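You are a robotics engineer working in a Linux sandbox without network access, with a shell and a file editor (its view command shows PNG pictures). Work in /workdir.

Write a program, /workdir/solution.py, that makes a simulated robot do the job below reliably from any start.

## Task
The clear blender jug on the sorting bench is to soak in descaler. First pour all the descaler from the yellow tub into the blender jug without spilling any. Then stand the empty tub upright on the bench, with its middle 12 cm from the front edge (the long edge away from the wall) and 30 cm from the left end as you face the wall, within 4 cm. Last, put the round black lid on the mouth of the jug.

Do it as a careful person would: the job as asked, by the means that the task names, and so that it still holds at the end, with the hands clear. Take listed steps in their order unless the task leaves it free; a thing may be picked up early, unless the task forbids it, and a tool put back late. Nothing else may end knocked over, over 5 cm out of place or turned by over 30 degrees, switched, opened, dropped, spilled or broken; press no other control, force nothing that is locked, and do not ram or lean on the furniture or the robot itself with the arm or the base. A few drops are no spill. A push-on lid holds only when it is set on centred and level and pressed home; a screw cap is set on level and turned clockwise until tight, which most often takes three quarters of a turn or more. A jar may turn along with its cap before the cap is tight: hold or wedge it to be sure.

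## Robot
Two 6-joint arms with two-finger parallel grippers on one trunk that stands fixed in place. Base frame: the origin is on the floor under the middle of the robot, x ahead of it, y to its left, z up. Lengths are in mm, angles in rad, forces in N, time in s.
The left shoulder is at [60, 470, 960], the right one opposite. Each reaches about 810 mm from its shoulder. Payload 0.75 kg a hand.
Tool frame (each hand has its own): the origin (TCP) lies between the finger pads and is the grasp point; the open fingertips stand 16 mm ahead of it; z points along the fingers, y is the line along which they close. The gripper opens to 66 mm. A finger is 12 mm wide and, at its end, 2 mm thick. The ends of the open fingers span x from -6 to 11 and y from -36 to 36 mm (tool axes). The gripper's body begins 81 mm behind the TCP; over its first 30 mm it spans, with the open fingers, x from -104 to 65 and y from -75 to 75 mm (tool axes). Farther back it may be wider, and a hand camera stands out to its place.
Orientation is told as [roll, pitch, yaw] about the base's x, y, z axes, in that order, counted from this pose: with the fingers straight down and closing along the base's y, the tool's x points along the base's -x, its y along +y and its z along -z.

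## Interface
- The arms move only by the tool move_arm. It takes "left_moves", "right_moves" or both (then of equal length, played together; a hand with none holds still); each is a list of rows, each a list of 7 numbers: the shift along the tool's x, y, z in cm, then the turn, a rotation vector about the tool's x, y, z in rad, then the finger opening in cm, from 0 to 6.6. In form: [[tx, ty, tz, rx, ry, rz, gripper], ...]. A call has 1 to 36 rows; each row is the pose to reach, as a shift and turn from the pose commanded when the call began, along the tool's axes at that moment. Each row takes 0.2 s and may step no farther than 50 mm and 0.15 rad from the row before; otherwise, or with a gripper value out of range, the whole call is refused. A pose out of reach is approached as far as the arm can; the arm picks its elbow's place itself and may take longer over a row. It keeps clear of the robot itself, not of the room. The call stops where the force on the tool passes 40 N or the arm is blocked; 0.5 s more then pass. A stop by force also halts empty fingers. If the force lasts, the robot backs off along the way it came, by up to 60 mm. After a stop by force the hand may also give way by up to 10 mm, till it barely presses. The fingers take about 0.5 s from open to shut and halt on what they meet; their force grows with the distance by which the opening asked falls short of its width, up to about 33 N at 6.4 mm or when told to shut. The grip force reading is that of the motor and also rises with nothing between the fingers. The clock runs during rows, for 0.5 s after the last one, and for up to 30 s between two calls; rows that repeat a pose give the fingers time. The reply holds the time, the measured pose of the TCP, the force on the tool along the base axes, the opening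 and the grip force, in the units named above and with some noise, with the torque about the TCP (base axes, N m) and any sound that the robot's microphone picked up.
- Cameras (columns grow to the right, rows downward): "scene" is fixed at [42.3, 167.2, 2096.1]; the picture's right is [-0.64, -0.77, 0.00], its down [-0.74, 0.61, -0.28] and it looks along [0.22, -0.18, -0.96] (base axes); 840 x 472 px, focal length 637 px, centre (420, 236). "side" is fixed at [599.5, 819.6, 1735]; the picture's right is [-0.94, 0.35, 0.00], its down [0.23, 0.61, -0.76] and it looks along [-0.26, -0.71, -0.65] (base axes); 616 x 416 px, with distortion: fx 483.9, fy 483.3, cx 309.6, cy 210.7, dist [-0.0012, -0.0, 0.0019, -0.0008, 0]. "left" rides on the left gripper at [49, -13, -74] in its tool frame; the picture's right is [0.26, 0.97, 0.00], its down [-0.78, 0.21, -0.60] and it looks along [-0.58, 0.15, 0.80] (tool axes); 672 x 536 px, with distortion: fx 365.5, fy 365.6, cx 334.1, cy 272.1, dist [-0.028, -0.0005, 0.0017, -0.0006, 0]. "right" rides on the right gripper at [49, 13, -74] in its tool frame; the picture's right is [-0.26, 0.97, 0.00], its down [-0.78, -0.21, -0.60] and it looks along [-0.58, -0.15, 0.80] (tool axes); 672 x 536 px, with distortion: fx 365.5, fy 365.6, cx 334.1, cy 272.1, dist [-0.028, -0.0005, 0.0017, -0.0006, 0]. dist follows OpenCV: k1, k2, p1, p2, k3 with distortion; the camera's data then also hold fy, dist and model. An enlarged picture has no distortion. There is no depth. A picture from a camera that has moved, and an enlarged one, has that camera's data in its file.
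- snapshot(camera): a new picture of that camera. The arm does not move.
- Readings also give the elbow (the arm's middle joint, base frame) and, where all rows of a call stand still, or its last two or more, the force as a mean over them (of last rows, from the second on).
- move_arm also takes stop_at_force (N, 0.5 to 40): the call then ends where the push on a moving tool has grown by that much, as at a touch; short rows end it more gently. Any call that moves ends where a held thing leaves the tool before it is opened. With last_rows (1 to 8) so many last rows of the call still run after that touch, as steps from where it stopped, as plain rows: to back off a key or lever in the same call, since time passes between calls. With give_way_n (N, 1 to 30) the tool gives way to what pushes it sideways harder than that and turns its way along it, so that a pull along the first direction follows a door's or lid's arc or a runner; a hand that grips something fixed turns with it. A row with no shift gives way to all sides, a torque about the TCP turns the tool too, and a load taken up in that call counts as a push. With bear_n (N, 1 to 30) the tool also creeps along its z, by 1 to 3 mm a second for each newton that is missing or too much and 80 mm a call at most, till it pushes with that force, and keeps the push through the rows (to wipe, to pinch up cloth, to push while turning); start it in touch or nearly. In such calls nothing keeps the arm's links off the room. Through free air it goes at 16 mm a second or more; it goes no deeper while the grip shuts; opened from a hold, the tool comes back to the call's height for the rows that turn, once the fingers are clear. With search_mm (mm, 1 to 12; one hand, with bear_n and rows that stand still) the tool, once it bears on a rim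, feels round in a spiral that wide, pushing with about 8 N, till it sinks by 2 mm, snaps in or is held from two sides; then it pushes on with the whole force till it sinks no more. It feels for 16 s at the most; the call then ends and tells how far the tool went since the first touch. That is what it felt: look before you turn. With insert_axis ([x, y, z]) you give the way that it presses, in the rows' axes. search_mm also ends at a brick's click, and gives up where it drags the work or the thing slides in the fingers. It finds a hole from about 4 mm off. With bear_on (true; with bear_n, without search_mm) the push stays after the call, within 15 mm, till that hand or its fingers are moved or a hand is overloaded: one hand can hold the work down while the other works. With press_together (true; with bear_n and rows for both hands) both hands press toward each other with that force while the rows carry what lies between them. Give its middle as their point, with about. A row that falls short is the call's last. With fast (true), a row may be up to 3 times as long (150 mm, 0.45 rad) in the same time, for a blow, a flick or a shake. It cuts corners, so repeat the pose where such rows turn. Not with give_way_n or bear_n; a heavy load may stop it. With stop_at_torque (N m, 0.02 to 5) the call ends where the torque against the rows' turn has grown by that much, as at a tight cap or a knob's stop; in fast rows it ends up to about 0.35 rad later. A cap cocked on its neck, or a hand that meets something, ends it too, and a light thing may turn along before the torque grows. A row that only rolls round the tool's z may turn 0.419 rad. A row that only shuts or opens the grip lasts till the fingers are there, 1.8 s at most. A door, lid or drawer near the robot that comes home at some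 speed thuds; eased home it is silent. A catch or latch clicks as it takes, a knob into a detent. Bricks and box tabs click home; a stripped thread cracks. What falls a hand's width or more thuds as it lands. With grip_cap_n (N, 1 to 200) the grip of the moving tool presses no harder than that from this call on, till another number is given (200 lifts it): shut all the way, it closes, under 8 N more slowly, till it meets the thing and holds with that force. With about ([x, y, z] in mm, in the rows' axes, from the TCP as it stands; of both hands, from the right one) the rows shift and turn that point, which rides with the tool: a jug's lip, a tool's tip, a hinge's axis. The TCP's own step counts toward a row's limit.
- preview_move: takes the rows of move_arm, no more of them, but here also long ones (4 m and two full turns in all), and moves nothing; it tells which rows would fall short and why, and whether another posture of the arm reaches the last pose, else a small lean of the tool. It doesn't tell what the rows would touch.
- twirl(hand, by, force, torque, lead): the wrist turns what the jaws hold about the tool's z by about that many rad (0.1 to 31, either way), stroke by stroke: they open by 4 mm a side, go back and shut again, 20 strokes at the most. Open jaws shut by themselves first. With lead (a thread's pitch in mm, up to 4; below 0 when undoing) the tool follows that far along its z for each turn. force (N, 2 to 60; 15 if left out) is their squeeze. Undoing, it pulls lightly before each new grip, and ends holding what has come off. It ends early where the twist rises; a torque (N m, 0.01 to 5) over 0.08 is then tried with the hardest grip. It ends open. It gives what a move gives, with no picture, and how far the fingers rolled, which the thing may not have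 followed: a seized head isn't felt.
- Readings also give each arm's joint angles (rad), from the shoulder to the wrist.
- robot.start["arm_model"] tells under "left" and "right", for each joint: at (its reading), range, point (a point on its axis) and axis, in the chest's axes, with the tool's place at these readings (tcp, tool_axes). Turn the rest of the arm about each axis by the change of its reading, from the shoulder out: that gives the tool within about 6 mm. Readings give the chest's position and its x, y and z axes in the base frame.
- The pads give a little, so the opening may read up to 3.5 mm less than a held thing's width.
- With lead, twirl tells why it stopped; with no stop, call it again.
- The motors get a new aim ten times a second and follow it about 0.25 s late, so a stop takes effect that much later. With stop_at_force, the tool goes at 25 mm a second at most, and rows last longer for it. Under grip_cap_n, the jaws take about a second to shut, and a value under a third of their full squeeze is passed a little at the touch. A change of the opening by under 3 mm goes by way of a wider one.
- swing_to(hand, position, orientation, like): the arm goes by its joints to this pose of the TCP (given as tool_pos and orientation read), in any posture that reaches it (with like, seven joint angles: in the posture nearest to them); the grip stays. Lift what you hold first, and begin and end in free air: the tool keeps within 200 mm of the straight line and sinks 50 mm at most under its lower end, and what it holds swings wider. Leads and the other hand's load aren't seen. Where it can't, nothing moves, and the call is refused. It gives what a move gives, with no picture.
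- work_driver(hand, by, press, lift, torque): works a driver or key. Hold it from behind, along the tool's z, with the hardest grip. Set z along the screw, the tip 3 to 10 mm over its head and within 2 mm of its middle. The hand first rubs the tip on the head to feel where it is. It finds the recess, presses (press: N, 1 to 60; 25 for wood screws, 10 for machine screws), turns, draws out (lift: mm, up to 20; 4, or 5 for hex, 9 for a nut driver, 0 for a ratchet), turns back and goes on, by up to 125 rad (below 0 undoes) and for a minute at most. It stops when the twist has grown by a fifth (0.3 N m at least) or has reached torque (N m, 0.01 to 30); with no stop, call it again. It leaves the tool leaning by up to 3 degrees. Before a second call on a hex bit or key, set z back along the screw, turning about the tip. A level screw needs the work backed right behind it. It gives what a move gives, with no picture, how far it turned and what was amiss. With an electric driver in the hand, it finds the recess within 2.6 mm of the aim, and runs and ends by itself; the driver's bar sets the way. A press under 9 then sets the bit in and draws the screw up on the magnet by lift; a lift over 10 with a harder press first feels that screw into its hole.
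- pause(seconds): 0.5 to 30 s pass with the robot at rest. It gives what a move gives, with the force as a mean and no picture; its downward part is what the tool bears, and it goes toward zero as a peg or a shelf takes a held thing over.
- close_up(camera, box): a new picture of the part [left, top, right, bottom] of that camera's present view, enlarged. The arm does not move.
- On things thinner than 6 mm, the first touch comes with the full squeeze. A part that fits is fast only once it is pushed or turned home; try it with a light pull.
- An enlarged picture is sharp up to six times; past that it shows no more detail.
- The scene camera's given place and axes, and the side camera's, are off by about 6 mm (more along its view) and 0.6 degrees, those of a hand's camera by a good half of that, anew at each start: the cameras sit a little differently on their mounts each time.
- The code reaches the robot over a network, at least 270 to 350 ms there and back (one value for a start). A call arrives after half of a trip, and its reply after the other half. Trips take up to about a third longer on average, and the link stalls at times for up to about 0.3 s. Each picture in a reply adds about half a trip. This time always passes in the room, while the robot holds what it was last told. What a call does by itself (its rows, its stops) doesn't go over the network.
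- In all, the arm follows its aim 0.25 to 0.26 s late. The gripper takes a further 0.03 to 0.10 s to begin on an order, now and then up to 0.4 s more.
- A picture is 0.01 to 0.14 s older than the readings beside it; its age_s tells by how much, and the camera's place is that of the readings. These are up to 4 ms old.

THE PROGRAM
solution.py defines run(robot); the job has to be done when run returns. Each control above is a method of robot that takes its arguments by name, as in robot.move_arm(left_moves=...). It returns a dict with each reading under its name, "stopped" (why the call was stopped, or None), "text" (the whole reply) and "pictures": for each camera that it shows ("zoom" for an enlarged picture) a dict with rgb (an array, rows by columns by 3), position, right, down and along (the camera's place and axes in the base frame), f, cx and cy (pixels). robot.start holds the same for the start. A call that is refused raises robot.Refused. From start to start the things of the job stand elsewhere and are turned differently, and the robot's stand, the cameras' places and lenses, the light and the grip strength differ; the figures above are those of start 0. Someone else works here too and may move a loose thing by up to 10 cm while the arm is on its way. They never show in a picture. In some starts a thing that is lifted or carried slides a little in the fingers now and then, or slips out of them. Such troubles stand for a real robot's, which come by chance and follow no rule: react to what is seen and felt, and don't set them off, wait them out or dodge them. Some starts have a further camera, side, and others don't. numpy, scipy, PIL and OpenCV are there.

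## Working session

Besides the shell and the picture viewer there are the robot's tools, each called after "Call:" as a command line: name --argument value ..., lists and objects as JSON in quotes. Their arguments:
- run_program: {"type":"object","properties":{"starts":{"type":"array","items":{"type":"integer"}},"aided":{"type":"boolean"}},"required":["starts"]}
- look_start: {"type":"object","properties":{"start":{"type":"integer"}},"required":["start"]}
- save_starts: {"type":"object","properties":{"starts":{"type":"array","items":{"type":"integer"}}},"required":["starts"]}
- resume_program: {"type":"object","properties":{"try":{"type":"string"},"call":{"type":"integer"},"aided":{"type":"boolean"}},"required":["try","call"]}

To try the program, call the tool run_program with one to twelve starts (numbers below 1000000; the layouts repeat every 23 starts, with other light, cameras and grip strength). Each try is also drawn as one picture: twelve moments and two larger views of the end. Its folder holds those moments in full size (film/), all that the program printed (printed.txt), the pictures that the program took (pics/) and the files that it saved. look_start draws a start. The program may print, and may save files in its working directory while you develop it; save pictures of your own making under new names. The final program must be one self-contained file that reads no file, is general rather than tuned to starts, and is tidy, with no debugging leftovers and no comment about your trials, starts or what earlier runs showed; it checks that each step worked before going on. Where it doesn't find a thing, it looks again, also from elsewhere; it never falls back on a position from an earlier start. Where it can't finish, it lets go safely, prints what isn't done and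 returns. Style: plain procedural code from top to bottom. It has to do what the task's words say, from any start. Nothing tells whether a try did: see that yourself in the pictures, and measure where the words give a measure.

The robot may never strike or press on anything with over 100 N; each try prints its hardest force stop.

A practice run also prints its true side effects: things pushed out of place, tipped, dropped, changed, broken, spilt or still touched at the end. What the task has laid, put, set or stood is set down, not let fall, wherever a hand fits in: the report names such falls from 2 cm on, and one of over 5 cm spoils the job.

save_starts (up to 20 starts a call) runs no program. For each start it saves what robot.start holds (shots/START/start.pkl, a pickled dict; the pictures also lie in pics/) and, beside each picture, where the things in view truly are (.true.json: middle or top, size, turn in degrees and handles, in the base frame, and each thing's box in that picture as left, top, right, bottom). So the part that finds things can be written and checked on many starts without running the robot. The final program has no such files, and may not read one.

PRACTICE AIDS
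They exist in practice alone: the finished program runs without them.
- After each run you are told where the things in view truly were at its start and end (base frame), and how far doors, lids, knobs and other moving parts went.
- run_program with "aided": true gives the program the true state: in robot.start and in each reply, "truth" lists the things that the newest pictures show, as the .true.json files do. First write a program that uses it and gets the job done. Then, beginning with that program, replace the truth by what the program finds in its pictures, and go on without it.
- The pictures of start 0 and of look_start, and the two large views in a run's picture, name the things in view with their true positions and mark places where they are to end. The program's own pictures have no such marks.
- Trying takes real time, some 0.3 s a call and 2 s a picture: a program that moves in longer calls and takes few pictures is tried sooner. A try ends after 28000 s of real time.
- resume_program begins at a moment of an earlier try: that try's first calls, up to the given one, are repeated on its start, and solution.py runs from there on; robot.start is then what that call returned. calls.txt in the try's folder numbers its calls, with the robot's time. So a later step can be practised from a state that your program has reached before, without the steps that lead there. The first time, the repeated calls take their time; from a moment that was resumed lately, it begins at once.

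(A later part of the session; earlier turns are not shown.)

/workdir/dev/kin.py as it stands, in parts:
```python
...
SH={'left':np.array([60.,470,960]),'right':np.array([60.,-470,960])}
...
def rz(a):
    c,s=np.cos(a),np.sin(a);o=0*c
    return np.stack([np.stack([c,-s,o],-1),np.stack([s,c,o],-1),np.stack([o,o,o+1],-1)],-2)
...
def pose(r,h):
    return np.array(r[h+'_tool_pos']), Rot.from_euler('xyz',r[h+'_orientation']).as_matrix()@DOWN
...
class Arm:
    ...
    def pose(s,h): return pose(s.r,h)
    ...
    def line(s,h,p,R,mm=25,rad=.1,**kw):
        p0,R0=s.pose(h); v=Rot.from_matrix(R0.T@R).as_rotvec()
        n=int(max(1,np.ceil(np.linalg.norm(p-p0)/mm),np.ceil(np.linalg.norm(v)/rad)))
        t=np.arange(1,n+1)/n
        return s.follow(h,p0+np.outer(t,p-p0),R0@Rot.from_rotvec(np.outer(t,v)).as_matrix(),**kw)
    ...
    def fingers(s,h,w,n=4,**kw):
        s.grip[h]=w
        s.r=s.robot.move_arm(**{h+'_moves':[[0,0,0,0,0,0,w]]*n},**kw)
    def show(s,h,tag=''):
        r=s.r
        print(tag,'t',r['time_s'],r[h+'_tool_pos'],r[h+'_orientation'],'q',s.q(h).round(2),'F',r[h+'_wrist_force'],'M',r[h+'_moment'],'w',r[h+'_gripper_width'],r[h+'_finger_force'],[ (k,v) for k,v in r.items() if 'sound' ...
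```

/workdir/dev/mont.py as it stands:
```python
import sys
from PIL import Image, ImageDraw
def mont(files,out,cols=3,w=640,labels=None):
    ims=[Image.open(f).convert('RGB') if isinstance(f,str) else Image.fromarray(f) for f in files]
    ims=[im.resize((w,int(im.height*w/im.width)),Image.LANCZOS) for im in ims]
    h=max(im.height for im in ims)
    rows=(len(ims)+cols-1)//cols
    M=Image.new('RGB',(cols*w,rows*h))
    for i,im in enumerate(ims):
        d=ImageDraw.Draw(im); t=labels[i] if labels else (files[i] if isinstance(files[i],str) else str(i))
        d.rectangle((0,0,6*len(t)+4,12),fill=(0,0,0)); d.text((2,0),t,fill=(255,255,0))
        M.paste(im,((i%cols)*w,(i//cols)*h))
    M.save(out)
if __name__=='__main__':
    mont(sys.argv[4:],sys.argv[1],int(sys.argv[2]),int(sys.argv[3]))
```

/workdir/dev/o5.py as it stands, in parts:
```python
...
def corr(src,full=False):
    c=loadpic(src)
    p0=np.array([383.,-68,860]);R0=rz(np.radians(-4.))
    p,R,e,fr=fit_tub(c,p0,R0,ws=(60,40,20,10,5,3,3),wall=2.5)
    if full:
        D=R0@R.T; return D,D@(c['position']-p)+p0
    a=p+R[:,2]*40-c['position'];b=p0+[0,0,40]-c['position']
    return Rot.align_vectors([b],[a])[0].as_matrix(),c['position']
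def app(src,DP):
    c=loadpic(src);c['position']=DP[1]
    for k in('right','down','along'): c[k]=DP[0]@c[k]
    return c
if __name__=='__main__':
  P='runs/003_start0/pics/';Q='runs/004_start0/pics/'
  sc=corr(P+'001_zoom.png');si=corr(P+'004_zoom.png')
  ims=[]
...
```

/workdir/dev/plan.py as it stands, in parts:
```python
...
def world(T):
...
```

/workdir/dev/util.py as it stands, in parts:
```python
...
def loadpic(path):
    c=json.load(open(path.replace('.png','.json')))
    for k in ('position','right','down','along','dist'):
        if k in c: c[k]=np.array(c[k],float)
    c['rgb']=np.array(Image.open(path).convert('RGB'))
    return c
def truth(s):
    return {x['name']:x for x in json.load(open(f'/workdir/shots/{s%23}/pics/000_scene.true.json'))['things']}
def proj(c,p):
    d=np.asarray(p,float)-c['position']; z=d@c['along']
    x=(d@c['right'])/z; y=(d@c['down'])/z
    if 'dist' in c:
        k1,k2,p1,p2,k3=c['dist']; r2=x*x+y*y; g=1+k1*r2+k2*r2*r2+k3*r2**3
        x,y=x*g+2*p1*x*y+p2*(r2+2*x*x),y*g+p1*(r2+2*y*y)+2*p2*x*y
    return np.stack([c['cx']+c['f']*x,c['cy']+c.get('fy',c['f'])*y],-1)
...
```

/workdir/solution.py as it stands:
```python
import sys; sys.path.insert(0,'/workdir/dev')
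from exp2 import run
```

View /workdir/out/m1.png

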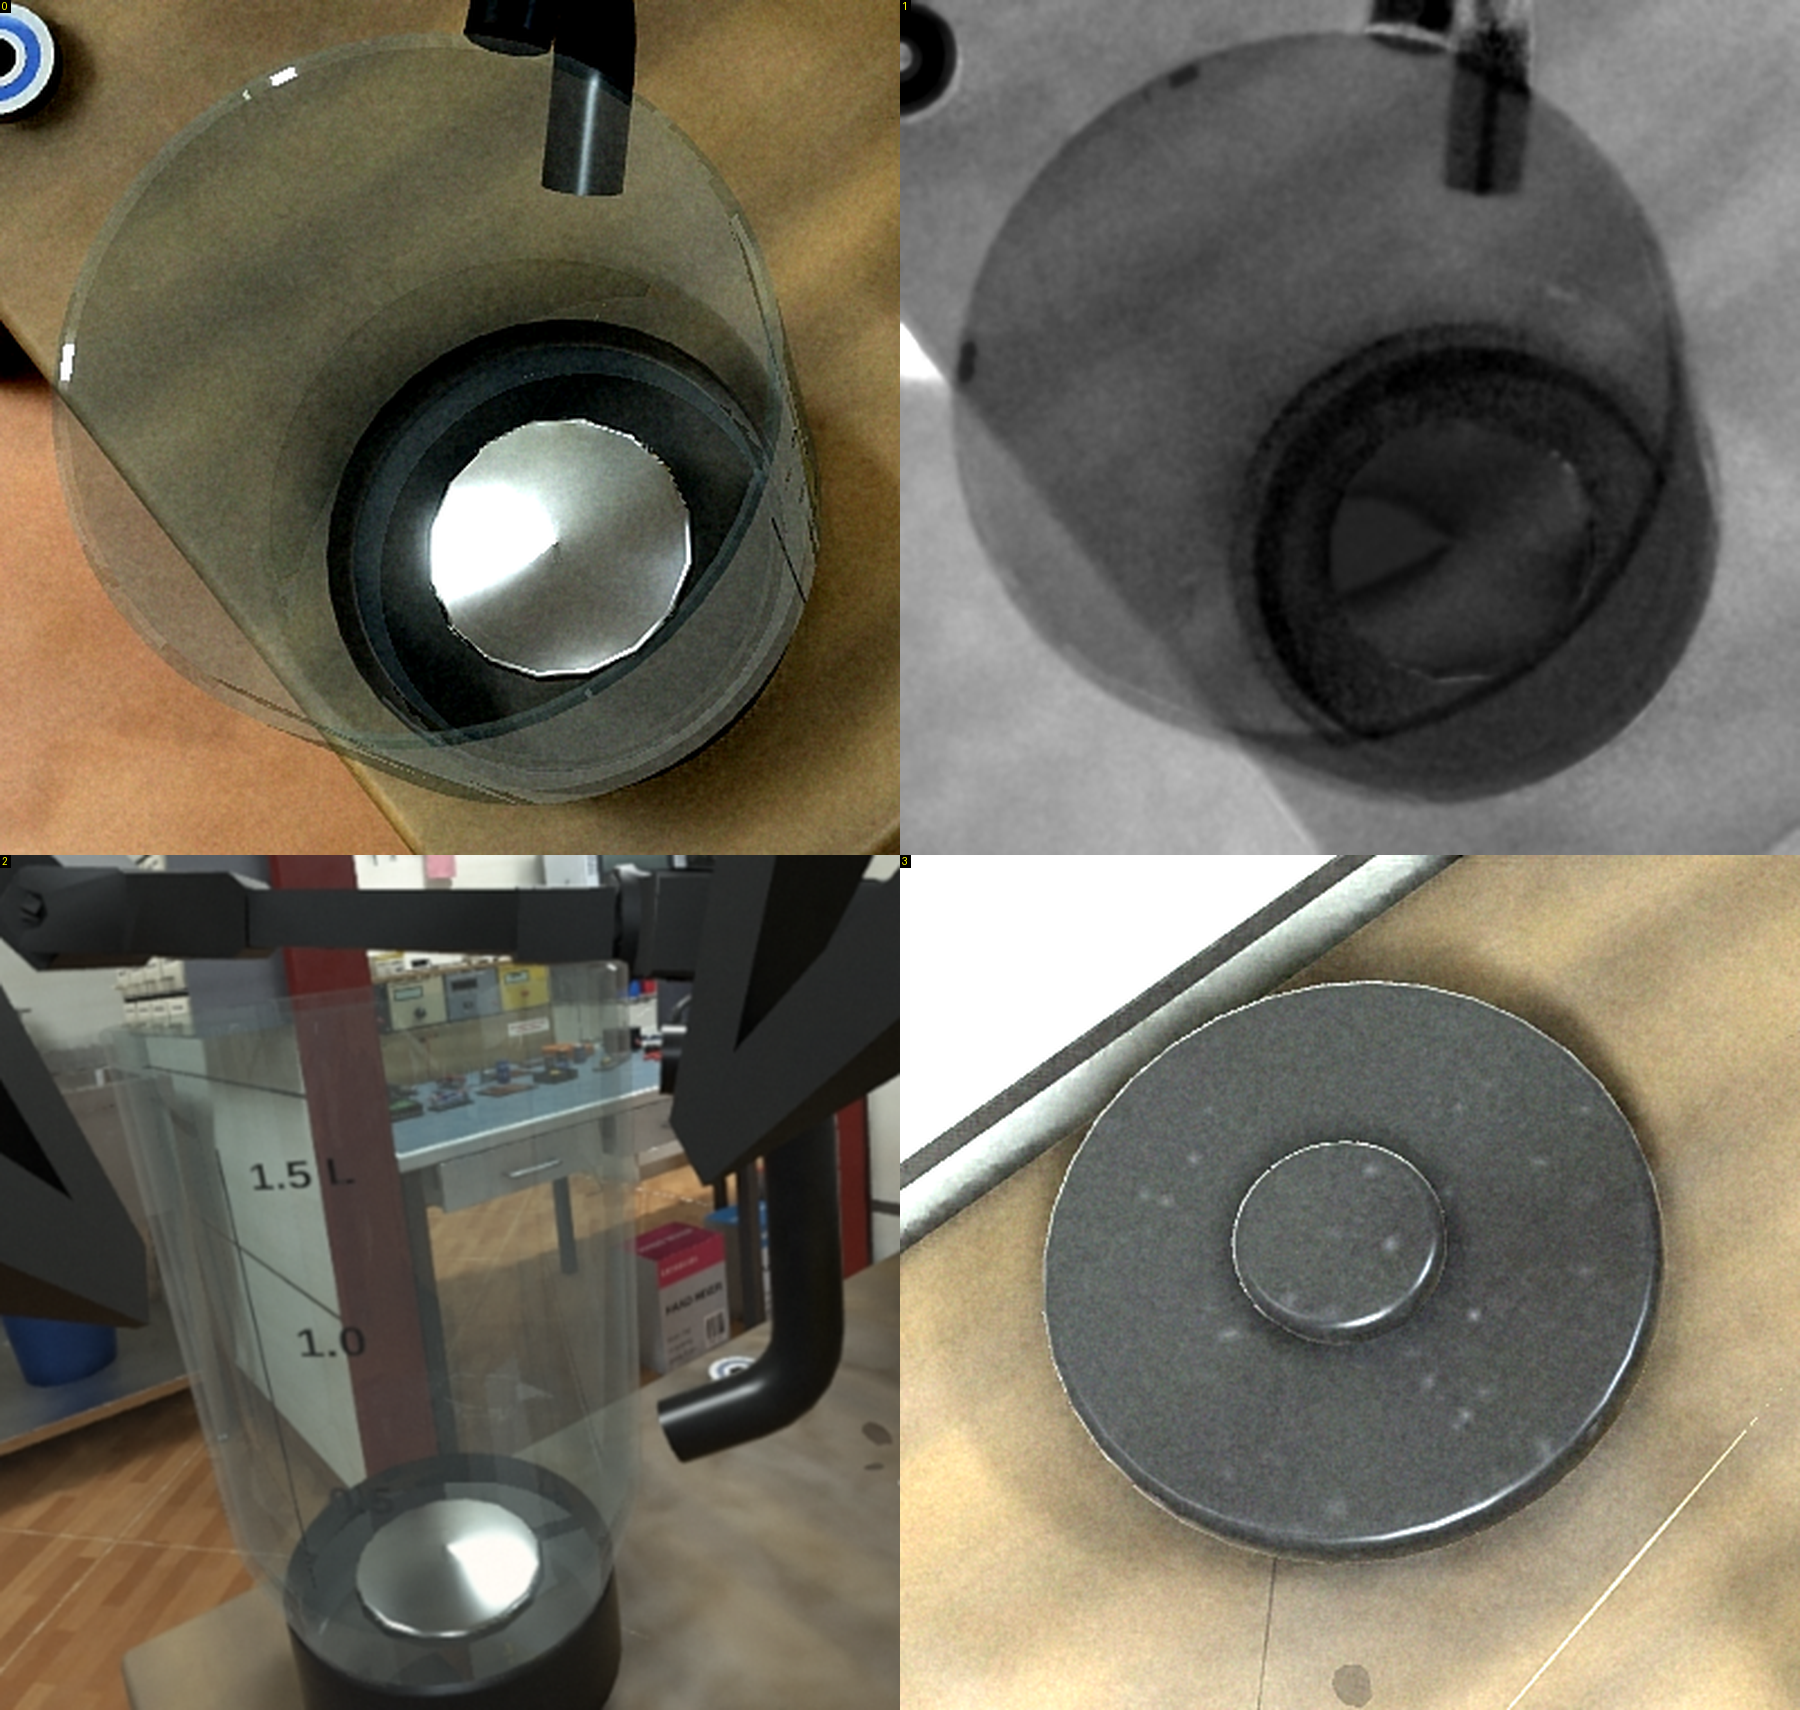

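```bash
cd /workdir; cat > dev/o7.py <<'E'
import sys; sys.path.insert(0,'dev')
from o5 import *
from scipy import ndimage
P='runs/003_start0/pics/'
sc=corr(P+'001_zoom.png')
def polar(c,o,r0,r1,F):
    a=np.radians(np.arange(0,360,.5));r=np.arange(r0,r1,.05)
    X=o+np.stack([np.cos(a)*r[:,None],np.sin(a)*r[:,None],0*a*r[:,None]],-1)
    U=(proj(c,X)-.5).astype(np.float32)
    im=cv2.remap(F,U[...,0],U[...,1],cv2.INTER_CUBIC)
    im=np.ascontiguousarray(cv2.resize(im,None,fx=2.5,fy=1))
    for k in range(int(r0),int(r1)):
        y=int((k-r0)/.05); cv2.line(im,(0,y),(12 if k%5 else 30,y),(255,0,0)); 
        if k%5==0: cv2.putText(im,str(k),(32,y+4),0,.4,(255,0,0)); im[y,::8]=(255,0,0)
    for k in range(0,360,45): cv2.putText(im,str(k),(k*5,12),0,.4,(255,255,0))
    return im
if __name__=='__main__':
    c=app('runs/007_start0/pics/001_zoom.png',sc)
    im=c['rgb'].astype(np.float32); a=np.clip((im-50)*2.2,0,255).astype(np.uint8)
    L=np.log(cv2.GaussianBlur(im,(0,0),.6)+5); ch=L[...,0]-L[...,2]
    b=np.repeat(np.clip((ch+.1)*350,0,255).astype(np.uint8)[...,None],3,2)
    o=np.array([324,182.3,1065])
    c2=app('runs/007_start0/pics/002_zoom.png',sc); e=np.clip(c2['rgb'].astype(np.float32)*2.,0,255).astype(np.uint8)
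    mont([polar(c,o,58,78,a),polar(c,o,58,78,b),polar(c2,np.array([646,76,884.]),62,82,e),polar(c2,np.array([646,76,898.]),15,35,e)],'out/m1.png',1,1800)
E
python3 dev/o7.py
```

```text
(no output)
```

View /workdir/out/m1.png

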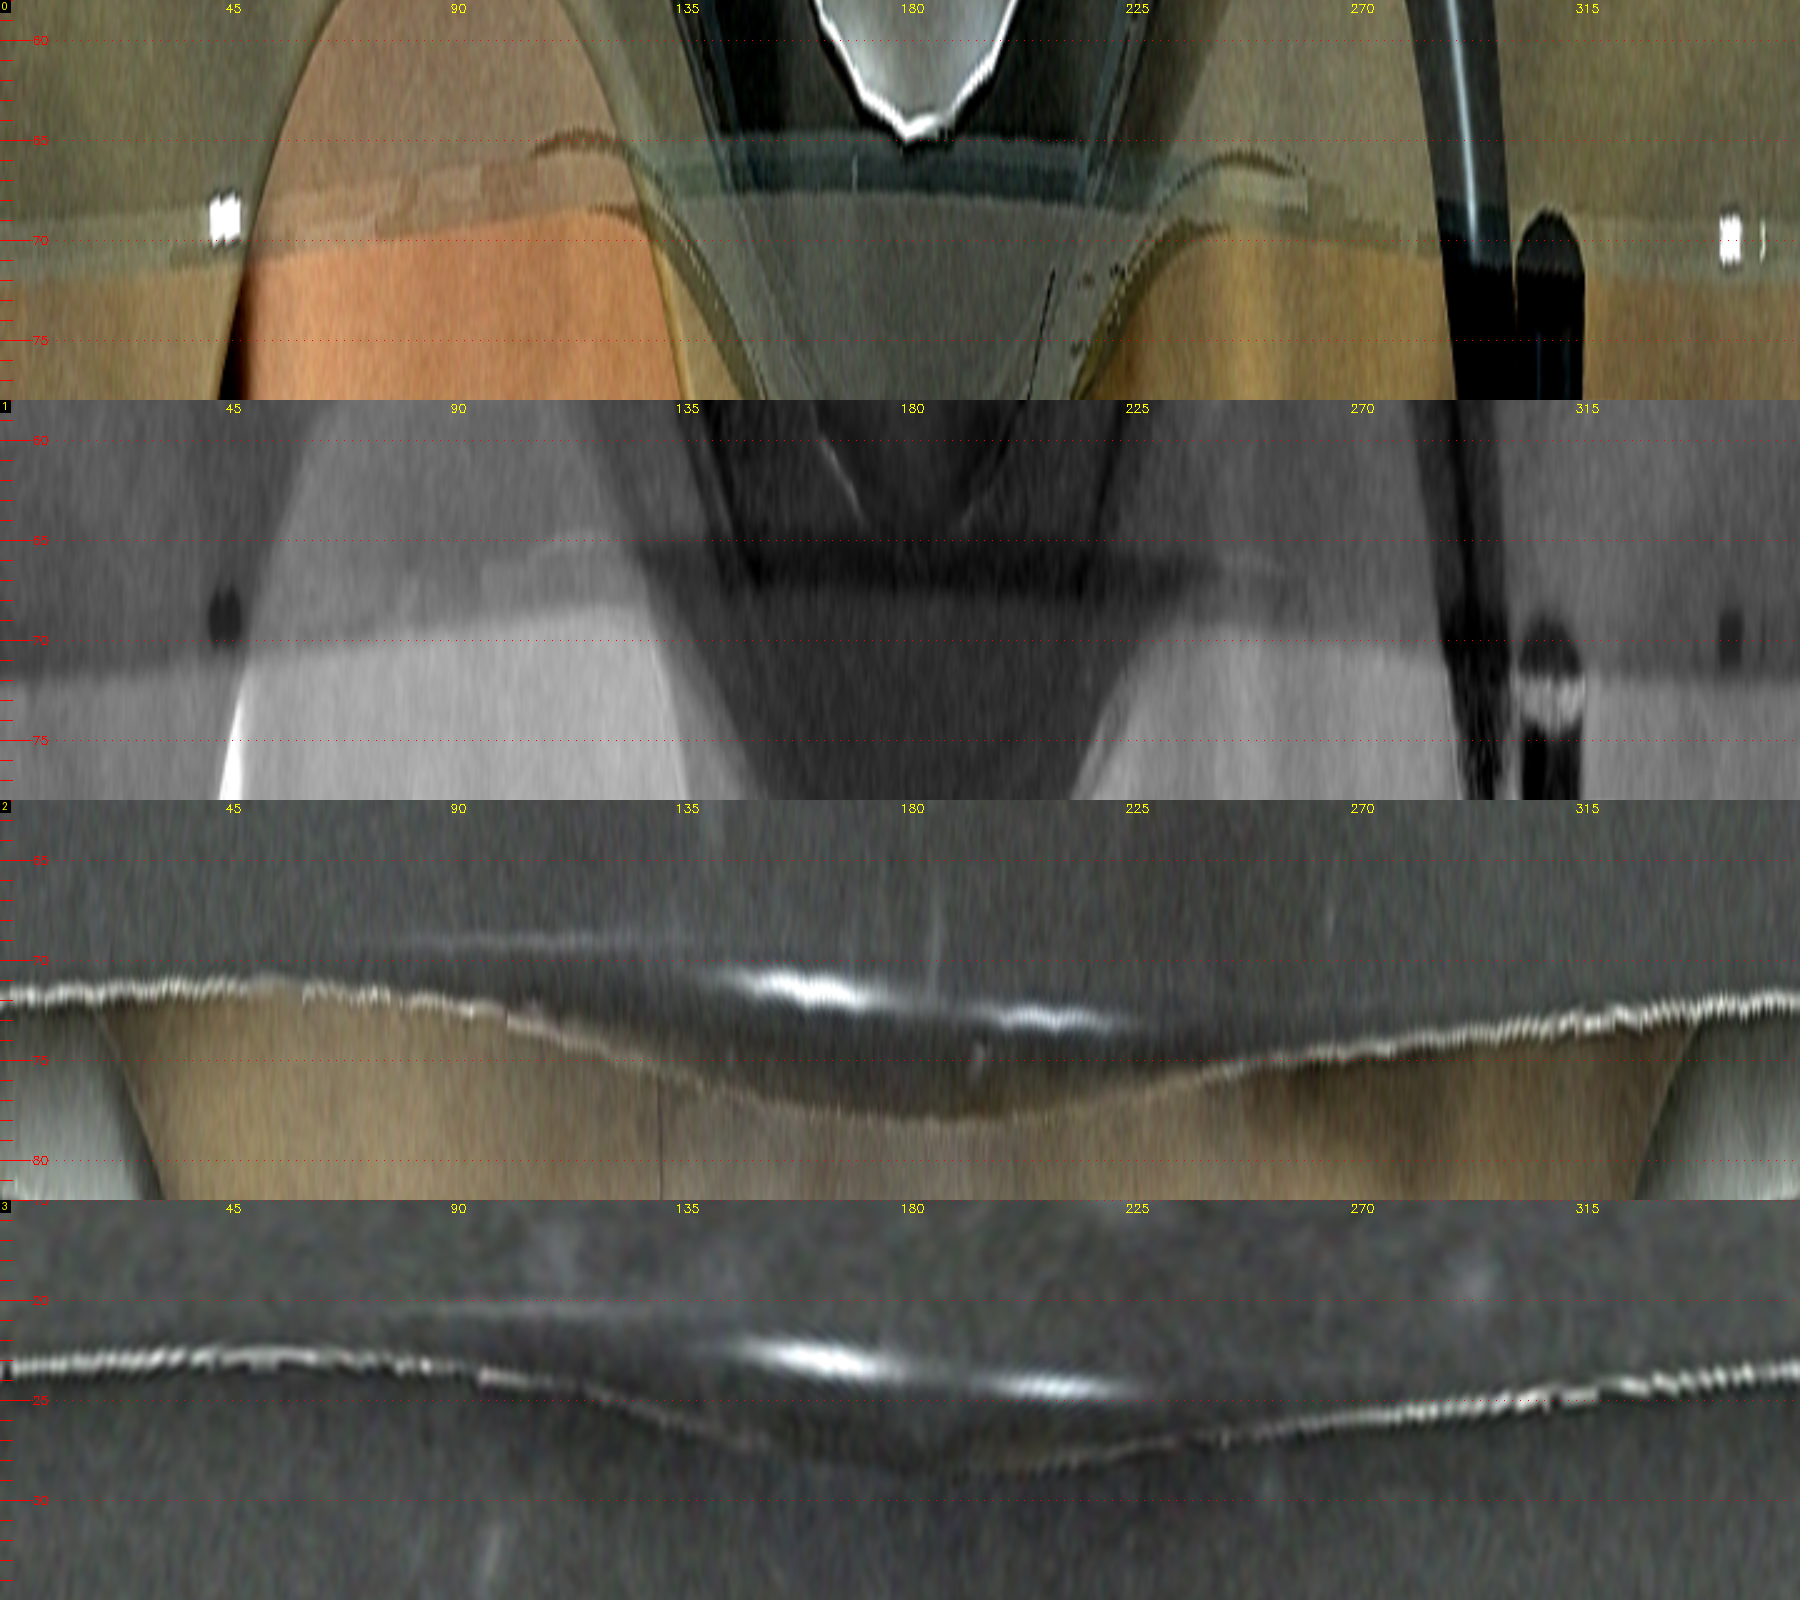

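```bash
cd /workdir; cat runs/007_start0/calls.txt | cut -c1-110 | tail -8; cat > dev/exp3.py <<'E'
import sys,pickle; sys.path.insert(0,'/workdir/dev')
from plan import *
from util import proj,truth,loadpic
np.set_printoptions(precision=1,suppress=True)
CAM={k:loadpic(f'/workdir/shots/0/pics/000_{k}.png') for k in('scene','side')}
def zoom(robot,cam,p,w,c=None):
    c=c or CAM[cam]; u=proj(c,p); H,W=c['rgb'].shape[:2]
    return robot.close_up(camera=cam,box=[float(u[0]-w),float(u[1]-w*H/W),float(u[0]+w),float(u[1]+w*H/W)])
def tr(r,n='blender lid'): 
    return [(t['centre'],t['yaw'],t['tilt'],t['foot_top_z']) for t in r['truth'] if t['name']==n]
def run(robot):
    A=Arm(robot); W=world(truth(0)); h='left'
    A.r=robot.pause(seconds=.5)
    A.fingers(h,0,6); A.show(h,'shut'); print(tr(robot.snapshot(camera=h)))
    p,R=A.pose(h); g=p-W['lid'][0]
    A.line(h,p+[-20,15,60],R,mm=10); A.show(h,'up'); print(tr(robot.snapshot(camera=h)))
    A.line(h,p+[-120,40,260],R,mm=20); A.show(h,'up'); print(tr(robot.snapshot(camera=h)))
    J=W['jug'][0]; d=J-SH[h]; Rz=rz(np.arctan2(d[1],d[0])-np.arctan2(R[1,2],R[0,2]))
    A.line(h,J+[0,0,235]+Rz@g,Rz@R,mm=20); A.show(h,'over'); print(J+[0,0,235]+Rz@g); print(tr(robot.snapshot(camera=h)))
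    c=robot.snapshot(camera='right')['pictures']['right']
    zoom(robot,'right',J+[0,0,225],170,c)
    zoom(robot,'scene',J+[0,0,205],100);zoom(robot,'side',J+[0,0,205],80)
E
echo "import sys; sys.path.insert(0,'/workdir/dev')
from exp3 import run" > solution.py
```

```text
8 9.4 s snapshot
9 10.8 s move_arm
10 11.2 s snapshot
11 11.7 s close_up
12 12.3 s close_up
13 15.5 s move_arm
14 18.0 s move_arm
15 18.4 s snapshot
```

Call:
resume_program --try "007_start0" --call 15 --aided true

```text
start 0: the program ran to its end; ended at 36 s after 13 calls; force stops 0; side effects: blender lid is still touched; picture: runs/008_start0/film.png
truly, at the start (base frame, mm): flat cell tub middle [383.0, -68.0, 900.0], turned -4.0 degrees; blender jug middle [341.0, 164.0, 963.0], turned -47.0 degrees; sorting bench top [480.0, -120.0, 860.0], turned -90.0 degrees; blender lid middle [646.0, 76.0, 879.0], turned -120.0 degrees; scrap scale tare button middle [239.0, -350.0, 924.0], slid to -0.0 (shut 0.0, open 2.0); scrap scale middle [343.0, -290.0, 990.0], turned -90.0 degrees; breaker board till switch middle [646.0, -255.0, 1235.0], turned to 44.0 degrees (shut 0.0, open 44.0); ball bearing middle [503.0, 214.0, 864.0], turned -6.0 degrees; breaker board test switch middle [646.0, -205.0, 1235.0], turned to 44.0 degrees (shut 0.0, open 44.0)
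truly, at the end (base frame, mm): flat cell tub middle [383.0, -68.0, 900.0], turned -4.0 degrees; blender jug middle [341.0, 164.0, 963.0], turned -47.0 degrees; sorting bench top [480.0, -120.0, 860.0], turned -90.0 degrees; blender lid middle [322.0, 179.0, 1125.0], turned -124.0 degrees; ball bearing middle [503.0, 214.0, 864.0], turned -6.0 degrees; scrap scale middle [343.0, -290.0, 990.0], turned -90.0 degrees; breaker board main switch middle [646.0, -5.0, 1235.0], turned to 44.0 degrees (shut 0.0, open 44.0); breaker board desk switch middle [646.0, -55.0, 1235.0], turned to 44.0 degrees (shut 0.0, open 44.0); scrap scale tare button middle [239.0, -350.0, 924.0], slid to -0.0 (shut 0.0, open 2.0); breaker board video switch middle [646.0, -105.0, 1235.0], turned to 44.0 degrees (shut 0.0, open 44.0)
truly, parts that move: scrap scale tare button slides from 0 (shut) to 2 (open) mm: -0 at the start, -0 to -0 on the way, -0 at the end; breaker board till switch turns from 0 (shut) to 44 (open) degrees: 44 at the start, 44 to 44 on the way, 44 at the end; breaker board test switch turns from 0 (shut) to 44 (open) degrees: 44 at the start, 44 to 44 on the way, 44 at the end; breaker board main switch turns from 0 (shut) to 44 (open) degrees: 44 at the start, 44 to 44 on the way, 44 at the end; breaker board desk switch turns from 0 (shut) to 44 (open) degrees: 44 at the start, 44 to 44 on the way, 44 at the end; breaker board video switch turns from 0 (shut) to 44 (open) degrees: 44 at the start, 44 to 44 on the way, 44 at the end; breaker board motors switch turns from 0 (shut) to 44 (open) degrees: 44 at the start, 44 to 44 on the way, 44 at the end
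shut t 22.2 [641.8, 77.9, 912.2] [-0.005, -0.735, -0.588] q [-0.6  0.9  0.8 -0.   0.7  0. ] F [-24.9, 15.1, -0.1] M [-0.12, -0.4, -0.03] w 49.4 32.8 []
[([649.0, 72.0, 880.0], -110.0, 0, [860.0, 899.0])]
up t 25.0 [623.0, 91.8, 944.2] [-0.007, -0.698, -0.586] q [-0.6  0.8  0.9 -0.   0.8  0. ] F [24.9, -17.3, -2.7] M [-0.13, -0.38, 0.0] w 49.4 33.3 []
[([629.0, 87.0, 911.0], -111.0, 1, [891.0, 932.0])]
up t 29.0 [519.6, 121.4, 1170.2] [0.002, -0.733, -0.592] q [-0.7  0.4  0.9  0.1  1.2 -0.1] F [0.6, -0.4, -9.8] M [-0.15, -0.34, -0.05] w 49.4 33.0 []
[([527.0, 115.0, 1138.0], -110.0, 1, [1117.0, 1159.0])]
over t 32.6 [316.2, 186.5, 1158.3] [0.009, -0.765, -0.827] q [-0.8 -0.4  1.8  0.   0.9 -0. ] F [9.6, -8.2, 7.9] M [0.3, 0.33, -0.03] w 49.4 33.2 []
[ 320.3  185.1 1147.2]
[([322.0, 178.0, 1125.0], -124.0, 3, [1101.0, 1148.0])]
```

```bash
cd /workdir; ls runs/008_start0/pics/*.png | tail -8; python3 dev/mont.py out/m1.png 3 660 $(ls runs/008_start0/pics/*.png | tail -8 | sed -n '1p;4,8p')
```

```text
runs/008_start0/pics/022_left.png
runs/008_start0/pics/025_left.png
runs/008_start0/pics/027_left.png
runs/008_start0/pics/030_left.png
runs/008_start0/pics/031_right.png
runs/008_start0/pics/032_zoom.png
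runs/008_start0/pics/033_zoom.png
runs/008_start0/pics/034_zoom.png
```

View /workdir/out/m1.png

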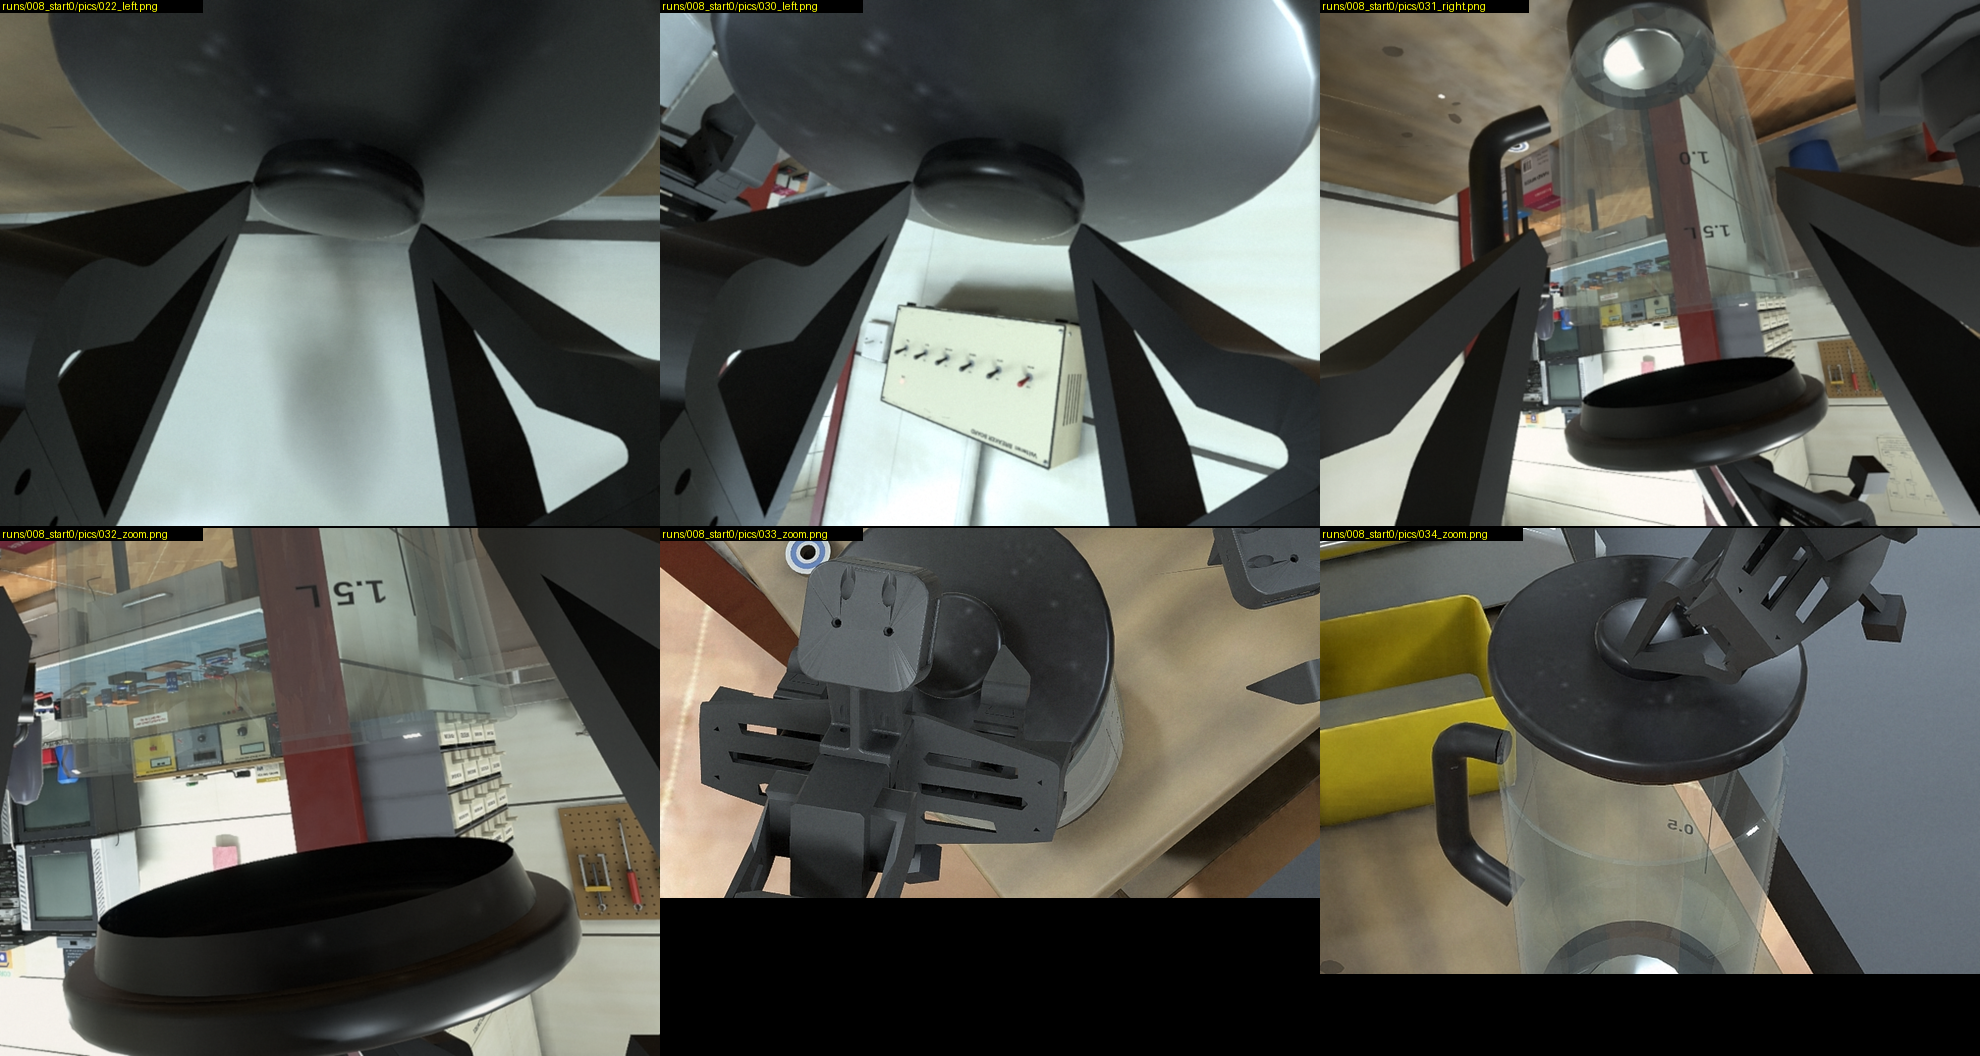

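```bash
cd /workdir; cat > dev/exp4.py <<'E'
from exp3 import *
def run(robot):
    A=Arm(robot); W=world(truth(0)); h='left'; A.grip[h]=0
    A.r=robot.pause(seconds=.5)
    J=np.array([324,182.3,0])+OFF
    def lid():
        r=robot.snapshot(camera='right'); print('  ',tr(r),tr(r,'blender jug'),A.pose(h)[0],A.r[h+'_wrist_force']); return np.array(tr(r)[0][0])
    p0,R0=A.pose(h); cmd=p0.copy()
    def go(d,n=3):
        p,R=A.pose(h); A.r=robot.move_arm(left_moves=[list(map(float,R.T@d/10*(k+1)/n))+[0,0,0,0] for k in range(n)])
    for z in(1105,1095,1092,1092,1088,1083,1078,1073,1068,1066):
        l=lid(); d=J+[0,0,z]-l
        if z<1088: d[:2]=0
        print(z,d); go(d)
    lid(); c=robot.snapshot(camera='right')['pictures']['right']; zoom(robot,'right',J+[0,0,1065],170,c)
    A.fingers(h,6.6); lid()
    p,R=A.pose(h); A.line(h,p+[0,0,30]-30*R[:,2],R,mm=10); lid(); zoom(robot,'right',J+[0,0,1065],170,c)
OFF=np.array([4.,3,0])
E
echo "import sys; sys.path.insert(0,'/workdir/dev')
from exp4 import run" > solution.py
```

```text
(no output)
```

Call:
resume_program --try "008_start0" --call 28 --aided true

```text
start 0: the program ran to its end; ended at 65 s after 29 calls; force stops 0; side effects: none; picture: runs/009_start0/film.png
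truly, at the start (base frame, mm): flat cell tub middle [383.0, -68.0, 900.0], turned -4.0 degrees; blender jug middle [341.0, 164.0, 963.0], turned -47.0 degrees; sorting bench top [480.0, -120.0, 860.0], turned -90.0 degrees; blender lid middle [646.0, 76.0, 879.0], turned -120.0 degrees; scrap scale tare button middle [239.0, -350.0, 924.0], slid to -0.0 (shut 0.0, open 2.0); scrap scale middle [343.0, -290.0, 990.0], turned -90.0 degrees; breaker board till switch middle [646.0, -255.0, 1235.0], turned to 44.0 degrees (shut 0.0, open 44.0); ball bearing middle [503.0, 214.0, 864.0], turned -6.0 degrees; breaker board test switch middle [646.0, -205.0, 1235.0], turned to 44.0 degrees (shut 0.0, open 44.0)
truly, at the end (base frame, mm): flat cell tub middle [383.0, -68.0, 900.0], turned -4.0 degrees; blender jug middle [341.0, 164.0, 963.0], turned -47.0 degrees; sorting bench top [480.0, -120.0, 860.0], turned -90.0 degrees; blender lid middle [326.0, 185.0, 1072.0], turned -123.0 degrees; ball bearing middle [503.0, 214.0, 864.0], turned -6.0 degrees; scrap scale middle [343.0, -290.0, 990.0], turned -90.0 degrees; breaker board main switch middle [646.0, -5.0, 1235.0], turned to 44.0 degrees (shut 0.0, open 44.0); scrap scale tare button middle [239.0, -350.0, 924.0], slid to -0.0 (shut 0.0, open 2.0); breaker board desk switch middle [646.0, -55.0, 1235.0], turned to 44.0 degrees (shut 0.0, open 44.0)
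truly, parts that move: scrap scale tare button slides from 0 (shut) to 2 (open) mm: -0 at the start, -0 to -0 on the way, -0 at the end; breaker board till switch turns from 0 (shut) to 44 (open) degrees: 44 at the start, 44 to 44 on the way, 44 at the end; breaker board test switch turns from 0 (shut) to 44 (open) degrees: 44 at the start, 44 to 44 on the way, 44 at the end; breaker board main switch turns from 0 (shut) to 44 (open) degrees: 44 at the start, 44 to 44 on the way, 44 at the end; breaker board desk switch turns from 0 (shut) to 44 (open) degrees: 44 at the start, 44 to 44 on the way, 44 at the end; breaker board video switch turns from 0 (shut) to 44 (open) degrees: 44 at the start, 44 to 44 on the way, 44 at the end; breaker board motors switch turns from 0 (shut) to 44 (open) degrees: 44 at the start, 44 to 44 on the way, 44 at the end
   [([322.0, 179.0, 1124.0], -124.0, 3, [1101.0, 1148.0])] [([341.0, 164.0, 963.0], -47.0, 0, [860.0, 1065.0])] [ 315.3  186.9 1157. ] [8.2, -6.9, 4.8]
1105 [  6.    6.3 -19. ]
   [([328.0, 184.0, 1107.0], -124.0, 3, [1083.0, 1130.0])] [([341.0, 164.0, 963.0], -47.0, 0, [860.0, 1065.0])] [ 321.3  191.9 1139. ] [7.6, -10.3, 7.1]
1095 [  0.    1.3 -12. ]
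   [([328.0, 185.0, 1094.0], -124.0, 3, [1070.0, 1118.0])] [([341.0, 164.0, 963.0], -47.0, 0, [860.0, 1065.0])] [ 321.7  192.6 1126.4] [8.3, -10.0, 6.4]
1092 [ 0.   0.3 -2. ]
   [([328.0, 185.0, 1093.0], -124.0, 3, [1069.0, 1116.0])] [([341.0, 164.0, 963.0], -47.0, 0, [860.0, 1065.0])] [ 321.6  192.9 1124.8] [8.1, -10.5, 6.5]
1092 [ 0.   0.3 -1. ]
   [([328.0, 185.0, 1092.0], -124.0, 3, [1068.0, 1115.0])] [([341.0, 164.0, 963.0], -47.0, 0, [860.0, 1065.0])] [ 321.7  193.  1123.8] [7.2, -10.5, 5.9]
1088 [ 0.   0.3 -4. ]
   [([328.0, 185.0, 1087.0], -124.0, 3, [1064.0, 1111.0])] [([341.0, 164.0, 963.0], -47.0, 0, [860.0, 1065.0])] [ 321.6  193.3 1119.7] [7.5, -11.4, 6.2]
1083 [ 0.  0. -4.]
   [([328.0, 186.0, 1084.0], -124.0, 3, [1060.0, 1107.0])] [([341.0, 164.0, 963.0], -47.0, 0, [860.0, 1065.0])] [ 321.3  193.5 1116.2] [8.1, -11.0, 6.0]
1078 [ 0.  0. -6.]
   [([328.0, 185.0, 1079.0], -124.0, 3, [1055.0, 1103.0])] [([341.0, 164.0, 963.0], -47.0, 0, [860.0, 1065.0])] [ 321.7  193.8 1111. ] [5.7, -10.1, 5.9]
1073 [ 0.  0. -6.]
   [([327.0, 185.0, 1074.0], -124.0, 1, [1052.0, 1095.0])] [([341.0, 164.0, 963.0], -47.0, 0, [860.0, 1065.0])] [ 321.6  193.  1106.5] [7.9, -10.9, 7.9]
1068 [ 0.  0. -6.]
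   [([326.0, 185.0, 1072.0], -123.0, 0, [1053.0, 1092.0])] [([341.0, 164.0, 963.0], -47.0, 0, [860.0, 1065.0])] [ 320.5  193.2 1104.9] [6.9, -6.8, 10.1]
1066 [ 0.  0. -6.]
   [([326.0, 185.0, 1072.0], -123.0, 0, [1053.0, 1092.0])] [([341.0, 164.0, 963.0], -47.0, 0, [860.0, 1065.0])] [ 320.4  193.3 1104.6] [4.7, -8.1, 13.7]
   [([326.0, 185.0, 1072.0], -123.0, 0, [1053.0, 1092.0])] [([341.0, 164.0, 963.0], -47.0, 0, [860.0, 1065.0])] [ 320.4  193.5 1104.4] [2.5, -0.8, 2.0]
   [([326.0, 185.0, 1072.0], -123.0, 0, [1053.0, 1092.0])] [([341.0, 164.0, 963.0], -47.0, 0, [860.0, 1065.0])] [ 307.6  208.9 1138.9] [2.1, -1.7, -9.0]
```

```bash
cd /workdir; sed -i 's/^OFF=.*/OFF=np.array([-5.,-7,0])/; s/(1105,1095,1092,1092,1088,1083,1078,1073,1068,1066)/(1105,1095,1092,1088,1083,1078,1073,1071,1071)/' dev/exp4.py
```

```text
(no output)
```

Call:
resume_program --try "008_start0" --call 28 --aided true

```text
start 0: the program ran to its end; ended at 62 s after 27 calls; force stops 0; side effects: none; picture: runs/010_start0/film.png
truly, at the start (base frame, mm): flat cell tub middle [383.0, -68.0, 900.0], turned -4.0 degrees; blender jug middle [341.0, 164.0, 963.0], turned -47.0 degrees; sorting bench top [480.0, -120.0, 860.0], turned -90.0 degrees; blender lid middle [646.0, 76.0, 879.0], turned -120.0 degrees; scrap scale tare button middle [239.0, -350.0, 924.0], slid to -0.0 (shut 0.0, open 2.0); scrap scale middle [343.0, -290.0, 990.0], turned -90.0 degrees; breaker board till switch middle [646.0, -255.0, 1235.0], turned to 44.0 degrees (shut 0.0, open 44.0); ball bearing middle [503.0, 214.0, 864.0], turned -6.0 degrees; breaker board test switch middle [646.0, -205.0, 1235.0], turned to 44.0 degrees (shut 0.0, open 44.0)
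truly, at the end (base frame, mm): flat cell tub middle [383.0, -68.0, 900.0], turned -4.0 degrees; blender jug middle [341.0, 164.0, 963.0], turned -46.0 degrees; sorting bench top [480.0, -120.0, 860.0], turned -90.0 degrees; blender lid middle [321.0, 180.0, 1072.0], turned -124.0 degrees; ball bearing middle [503.0, 214.0, 864.0], turned -6.0 degrees; scrap scale middle [343.0, -290.0, 990.0], turned -90.0 degrees; breaker board main switch middle [646.0, -5.0, 1235.0], turned to 44.0 degrees (shut 0.0, open 44.0); scrap scale tare button middle [239.0, -350.0, 924.0], slid to -0.0 (shut 0.0, open 2.0); breaker board desk switch middle [646.0, -55.0, 1235.0], turned to 44.0 degrees (shut 0.0, open 44.0)
truly, parts that move: scrap scale tare button slides from 0 (shut) to 2 (open) mm: -0 at the start, -0 to -0 on the way, -0 at the end; breaker board till switch turns from 0 (shut) to 44 (open) degrees: 44 at the start, 44 to 44 on the way, 44 at the end; breaker board test switch turns from 0 (shut) to 44 (open) degrees: 44 at the start, 44 to 44 on the way, 44 at the end; breaker board main switch turns from 0 (shut) to 44 (open) degrees: 44 at the start, 44 to 44 on the way, 44 at the end; breaker board desk switch turns from 0 (shut) to 44 (open) degrees: 44 at the start, 44 to 44 on the way, 44 at the end; breaker board video switch turns from 0 (shut) to 44 (open) degrees: 44 at the start, 44 to 44 on the way, 44 at the end
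   [([322.0, 179.0, 1124.0], -124.0, 3, [1101.0, 1148.0])] [([341.0, 164.0, 963.0], -47.0, 0, [860.0, 1065.0])] [ 315.3  186.9 1157. ] [8.2, -6.9, 4.8]
1105 [ -3.   -3.7 -19. ]
   [([320.0, 175.0, 1107.0], -124.0, 3, [1084.0, 1131.0])] [([341.0, 164.0, 963.0], -47.0, 0, [860.0, 1065.0])] [ 313.5  182.9 1140.3] [8.5, -7.4, 6.7]
1095 [ -1.    0.3 -12. ]
   [([319.0, 174.0, 1094.0], -124.0, 3, [1070.0, 1117.0])] [([341.0, 164.0, 963.0], -47.0, 0, [860.0, 1065.0])] [ 312.3  181.6 1127.3] [9.0, -8.9, 6.6]
1092 [ 0.   1.3 -2. ]
   [([318.0, 174.0, 1092.0], -124.0, 3, [1069.0, 1116.0])] [([341.0, 164.0, 963.0], -47.0, 0, [860.0, 1065.0])] [ 311.9  182.4 1124.7] [6.9, -10.0, 6.2]
1088 [ 1.   1.3 -4. ]
   [([319.0, 176.0, 1088.0], -124.0, 3, [1065.0, 1112.0])] [([341.0, 164.0, 963.0], -47.0, 0, [860.0, 1065.0])] [ 312.8  183.8 1120.8] [7.1, -11.3, 7.6]
1083 [ 0.  0. -5.]
   [([319.0, 176.0, 1086.0], -124.0, 4, [1062.0, 1110.0])] [([341.0, 164.0, 963.0], -47.0, 0, [860.0, 1065.0])] [ 312.4  184.1 1118.1] [7.7, -7.2, 8.4]
1078 [ 0.  0. -8.]
   [([318.0, 176.0, 1086.0], -123.0, 5, [1059.0, 1112.0])] [([341.0, 164.0, 963.0], -47.0, 0, [860.0, 1065.0])] [ 311.6  185.3 1117.9] [5.5, -8.2, 11.5]
1073 [  0.   0. -13.]
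   [([317.0, 175.0, 1080.0], -123.0, 4, [1055.0, 1106.0])] [([340.0, 163.0, 963.0], -47.0, 1, [859.0, 1067.0])] [ 311.9  184.5 1111.5] [6.1, -8.4, 16.4]
1071 [ 0.  0. -9.]
   [([318.0, 176.0, 1080.0], -123.0, 5, [1054.0, 1106.0])] [([340.0, 163.0, 963.0], -46.0, 1, [860.0, 1067.0])] [ 312.5  185.5 1110.3] [6.0, -5.9, 20.5]
1071 [ 0.  0. -9.]
   [([320.0, 177.0, 1079.0], -123.0, 5, [1053.0, 1106.0])] [([341.0, 164.0, 963.0], -47.0, 0, [860.0, 1065.0])] [ 314.2  186.8 1108.9] [8.0, -5.3, 28.2]
   [([319.0, 176.0, 1079.0], -122.0, 5, [1052.0, 1106.0])] [([340.0, 163.0, 963.0], -46.0, 1, [860.0, 1066.0])] [ 312.6  187.  1104.1] [3.7, -0.8, 19.0]
   [([321.0, 180.0, 1072.0], -124.0, 0, [1053.0, 1092.0])] [([341.0, 164.0, 963.0], -46.0, 0, [860.0, 1065.0])] [ 299.2  200.  1124.5] [2.8, -1.9, -8.8]
```

```bash
cd /workdir; python3 - <<'E'
import sys; sys.path.insert(0,'dev')
from util import *; from mont import mont
ims=[]
for f,p in (('runs/006_start0/pics/058_scene.png',[415,251,1126]),('runs/006_start0/pics/025_scene.png',[415,251,1126]),('runs/006_start0/pics/000_scene.png',[383,-68,900])):
    c=loadpic(f);u=proj(c,p).astype(int); ims.append(c['rgb'][u[1]-70:u[1]+70,u[0]-70:u[0]+70])
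mont(ims,'out/m1.png',3,560)
E
```

```text
(no output)
```

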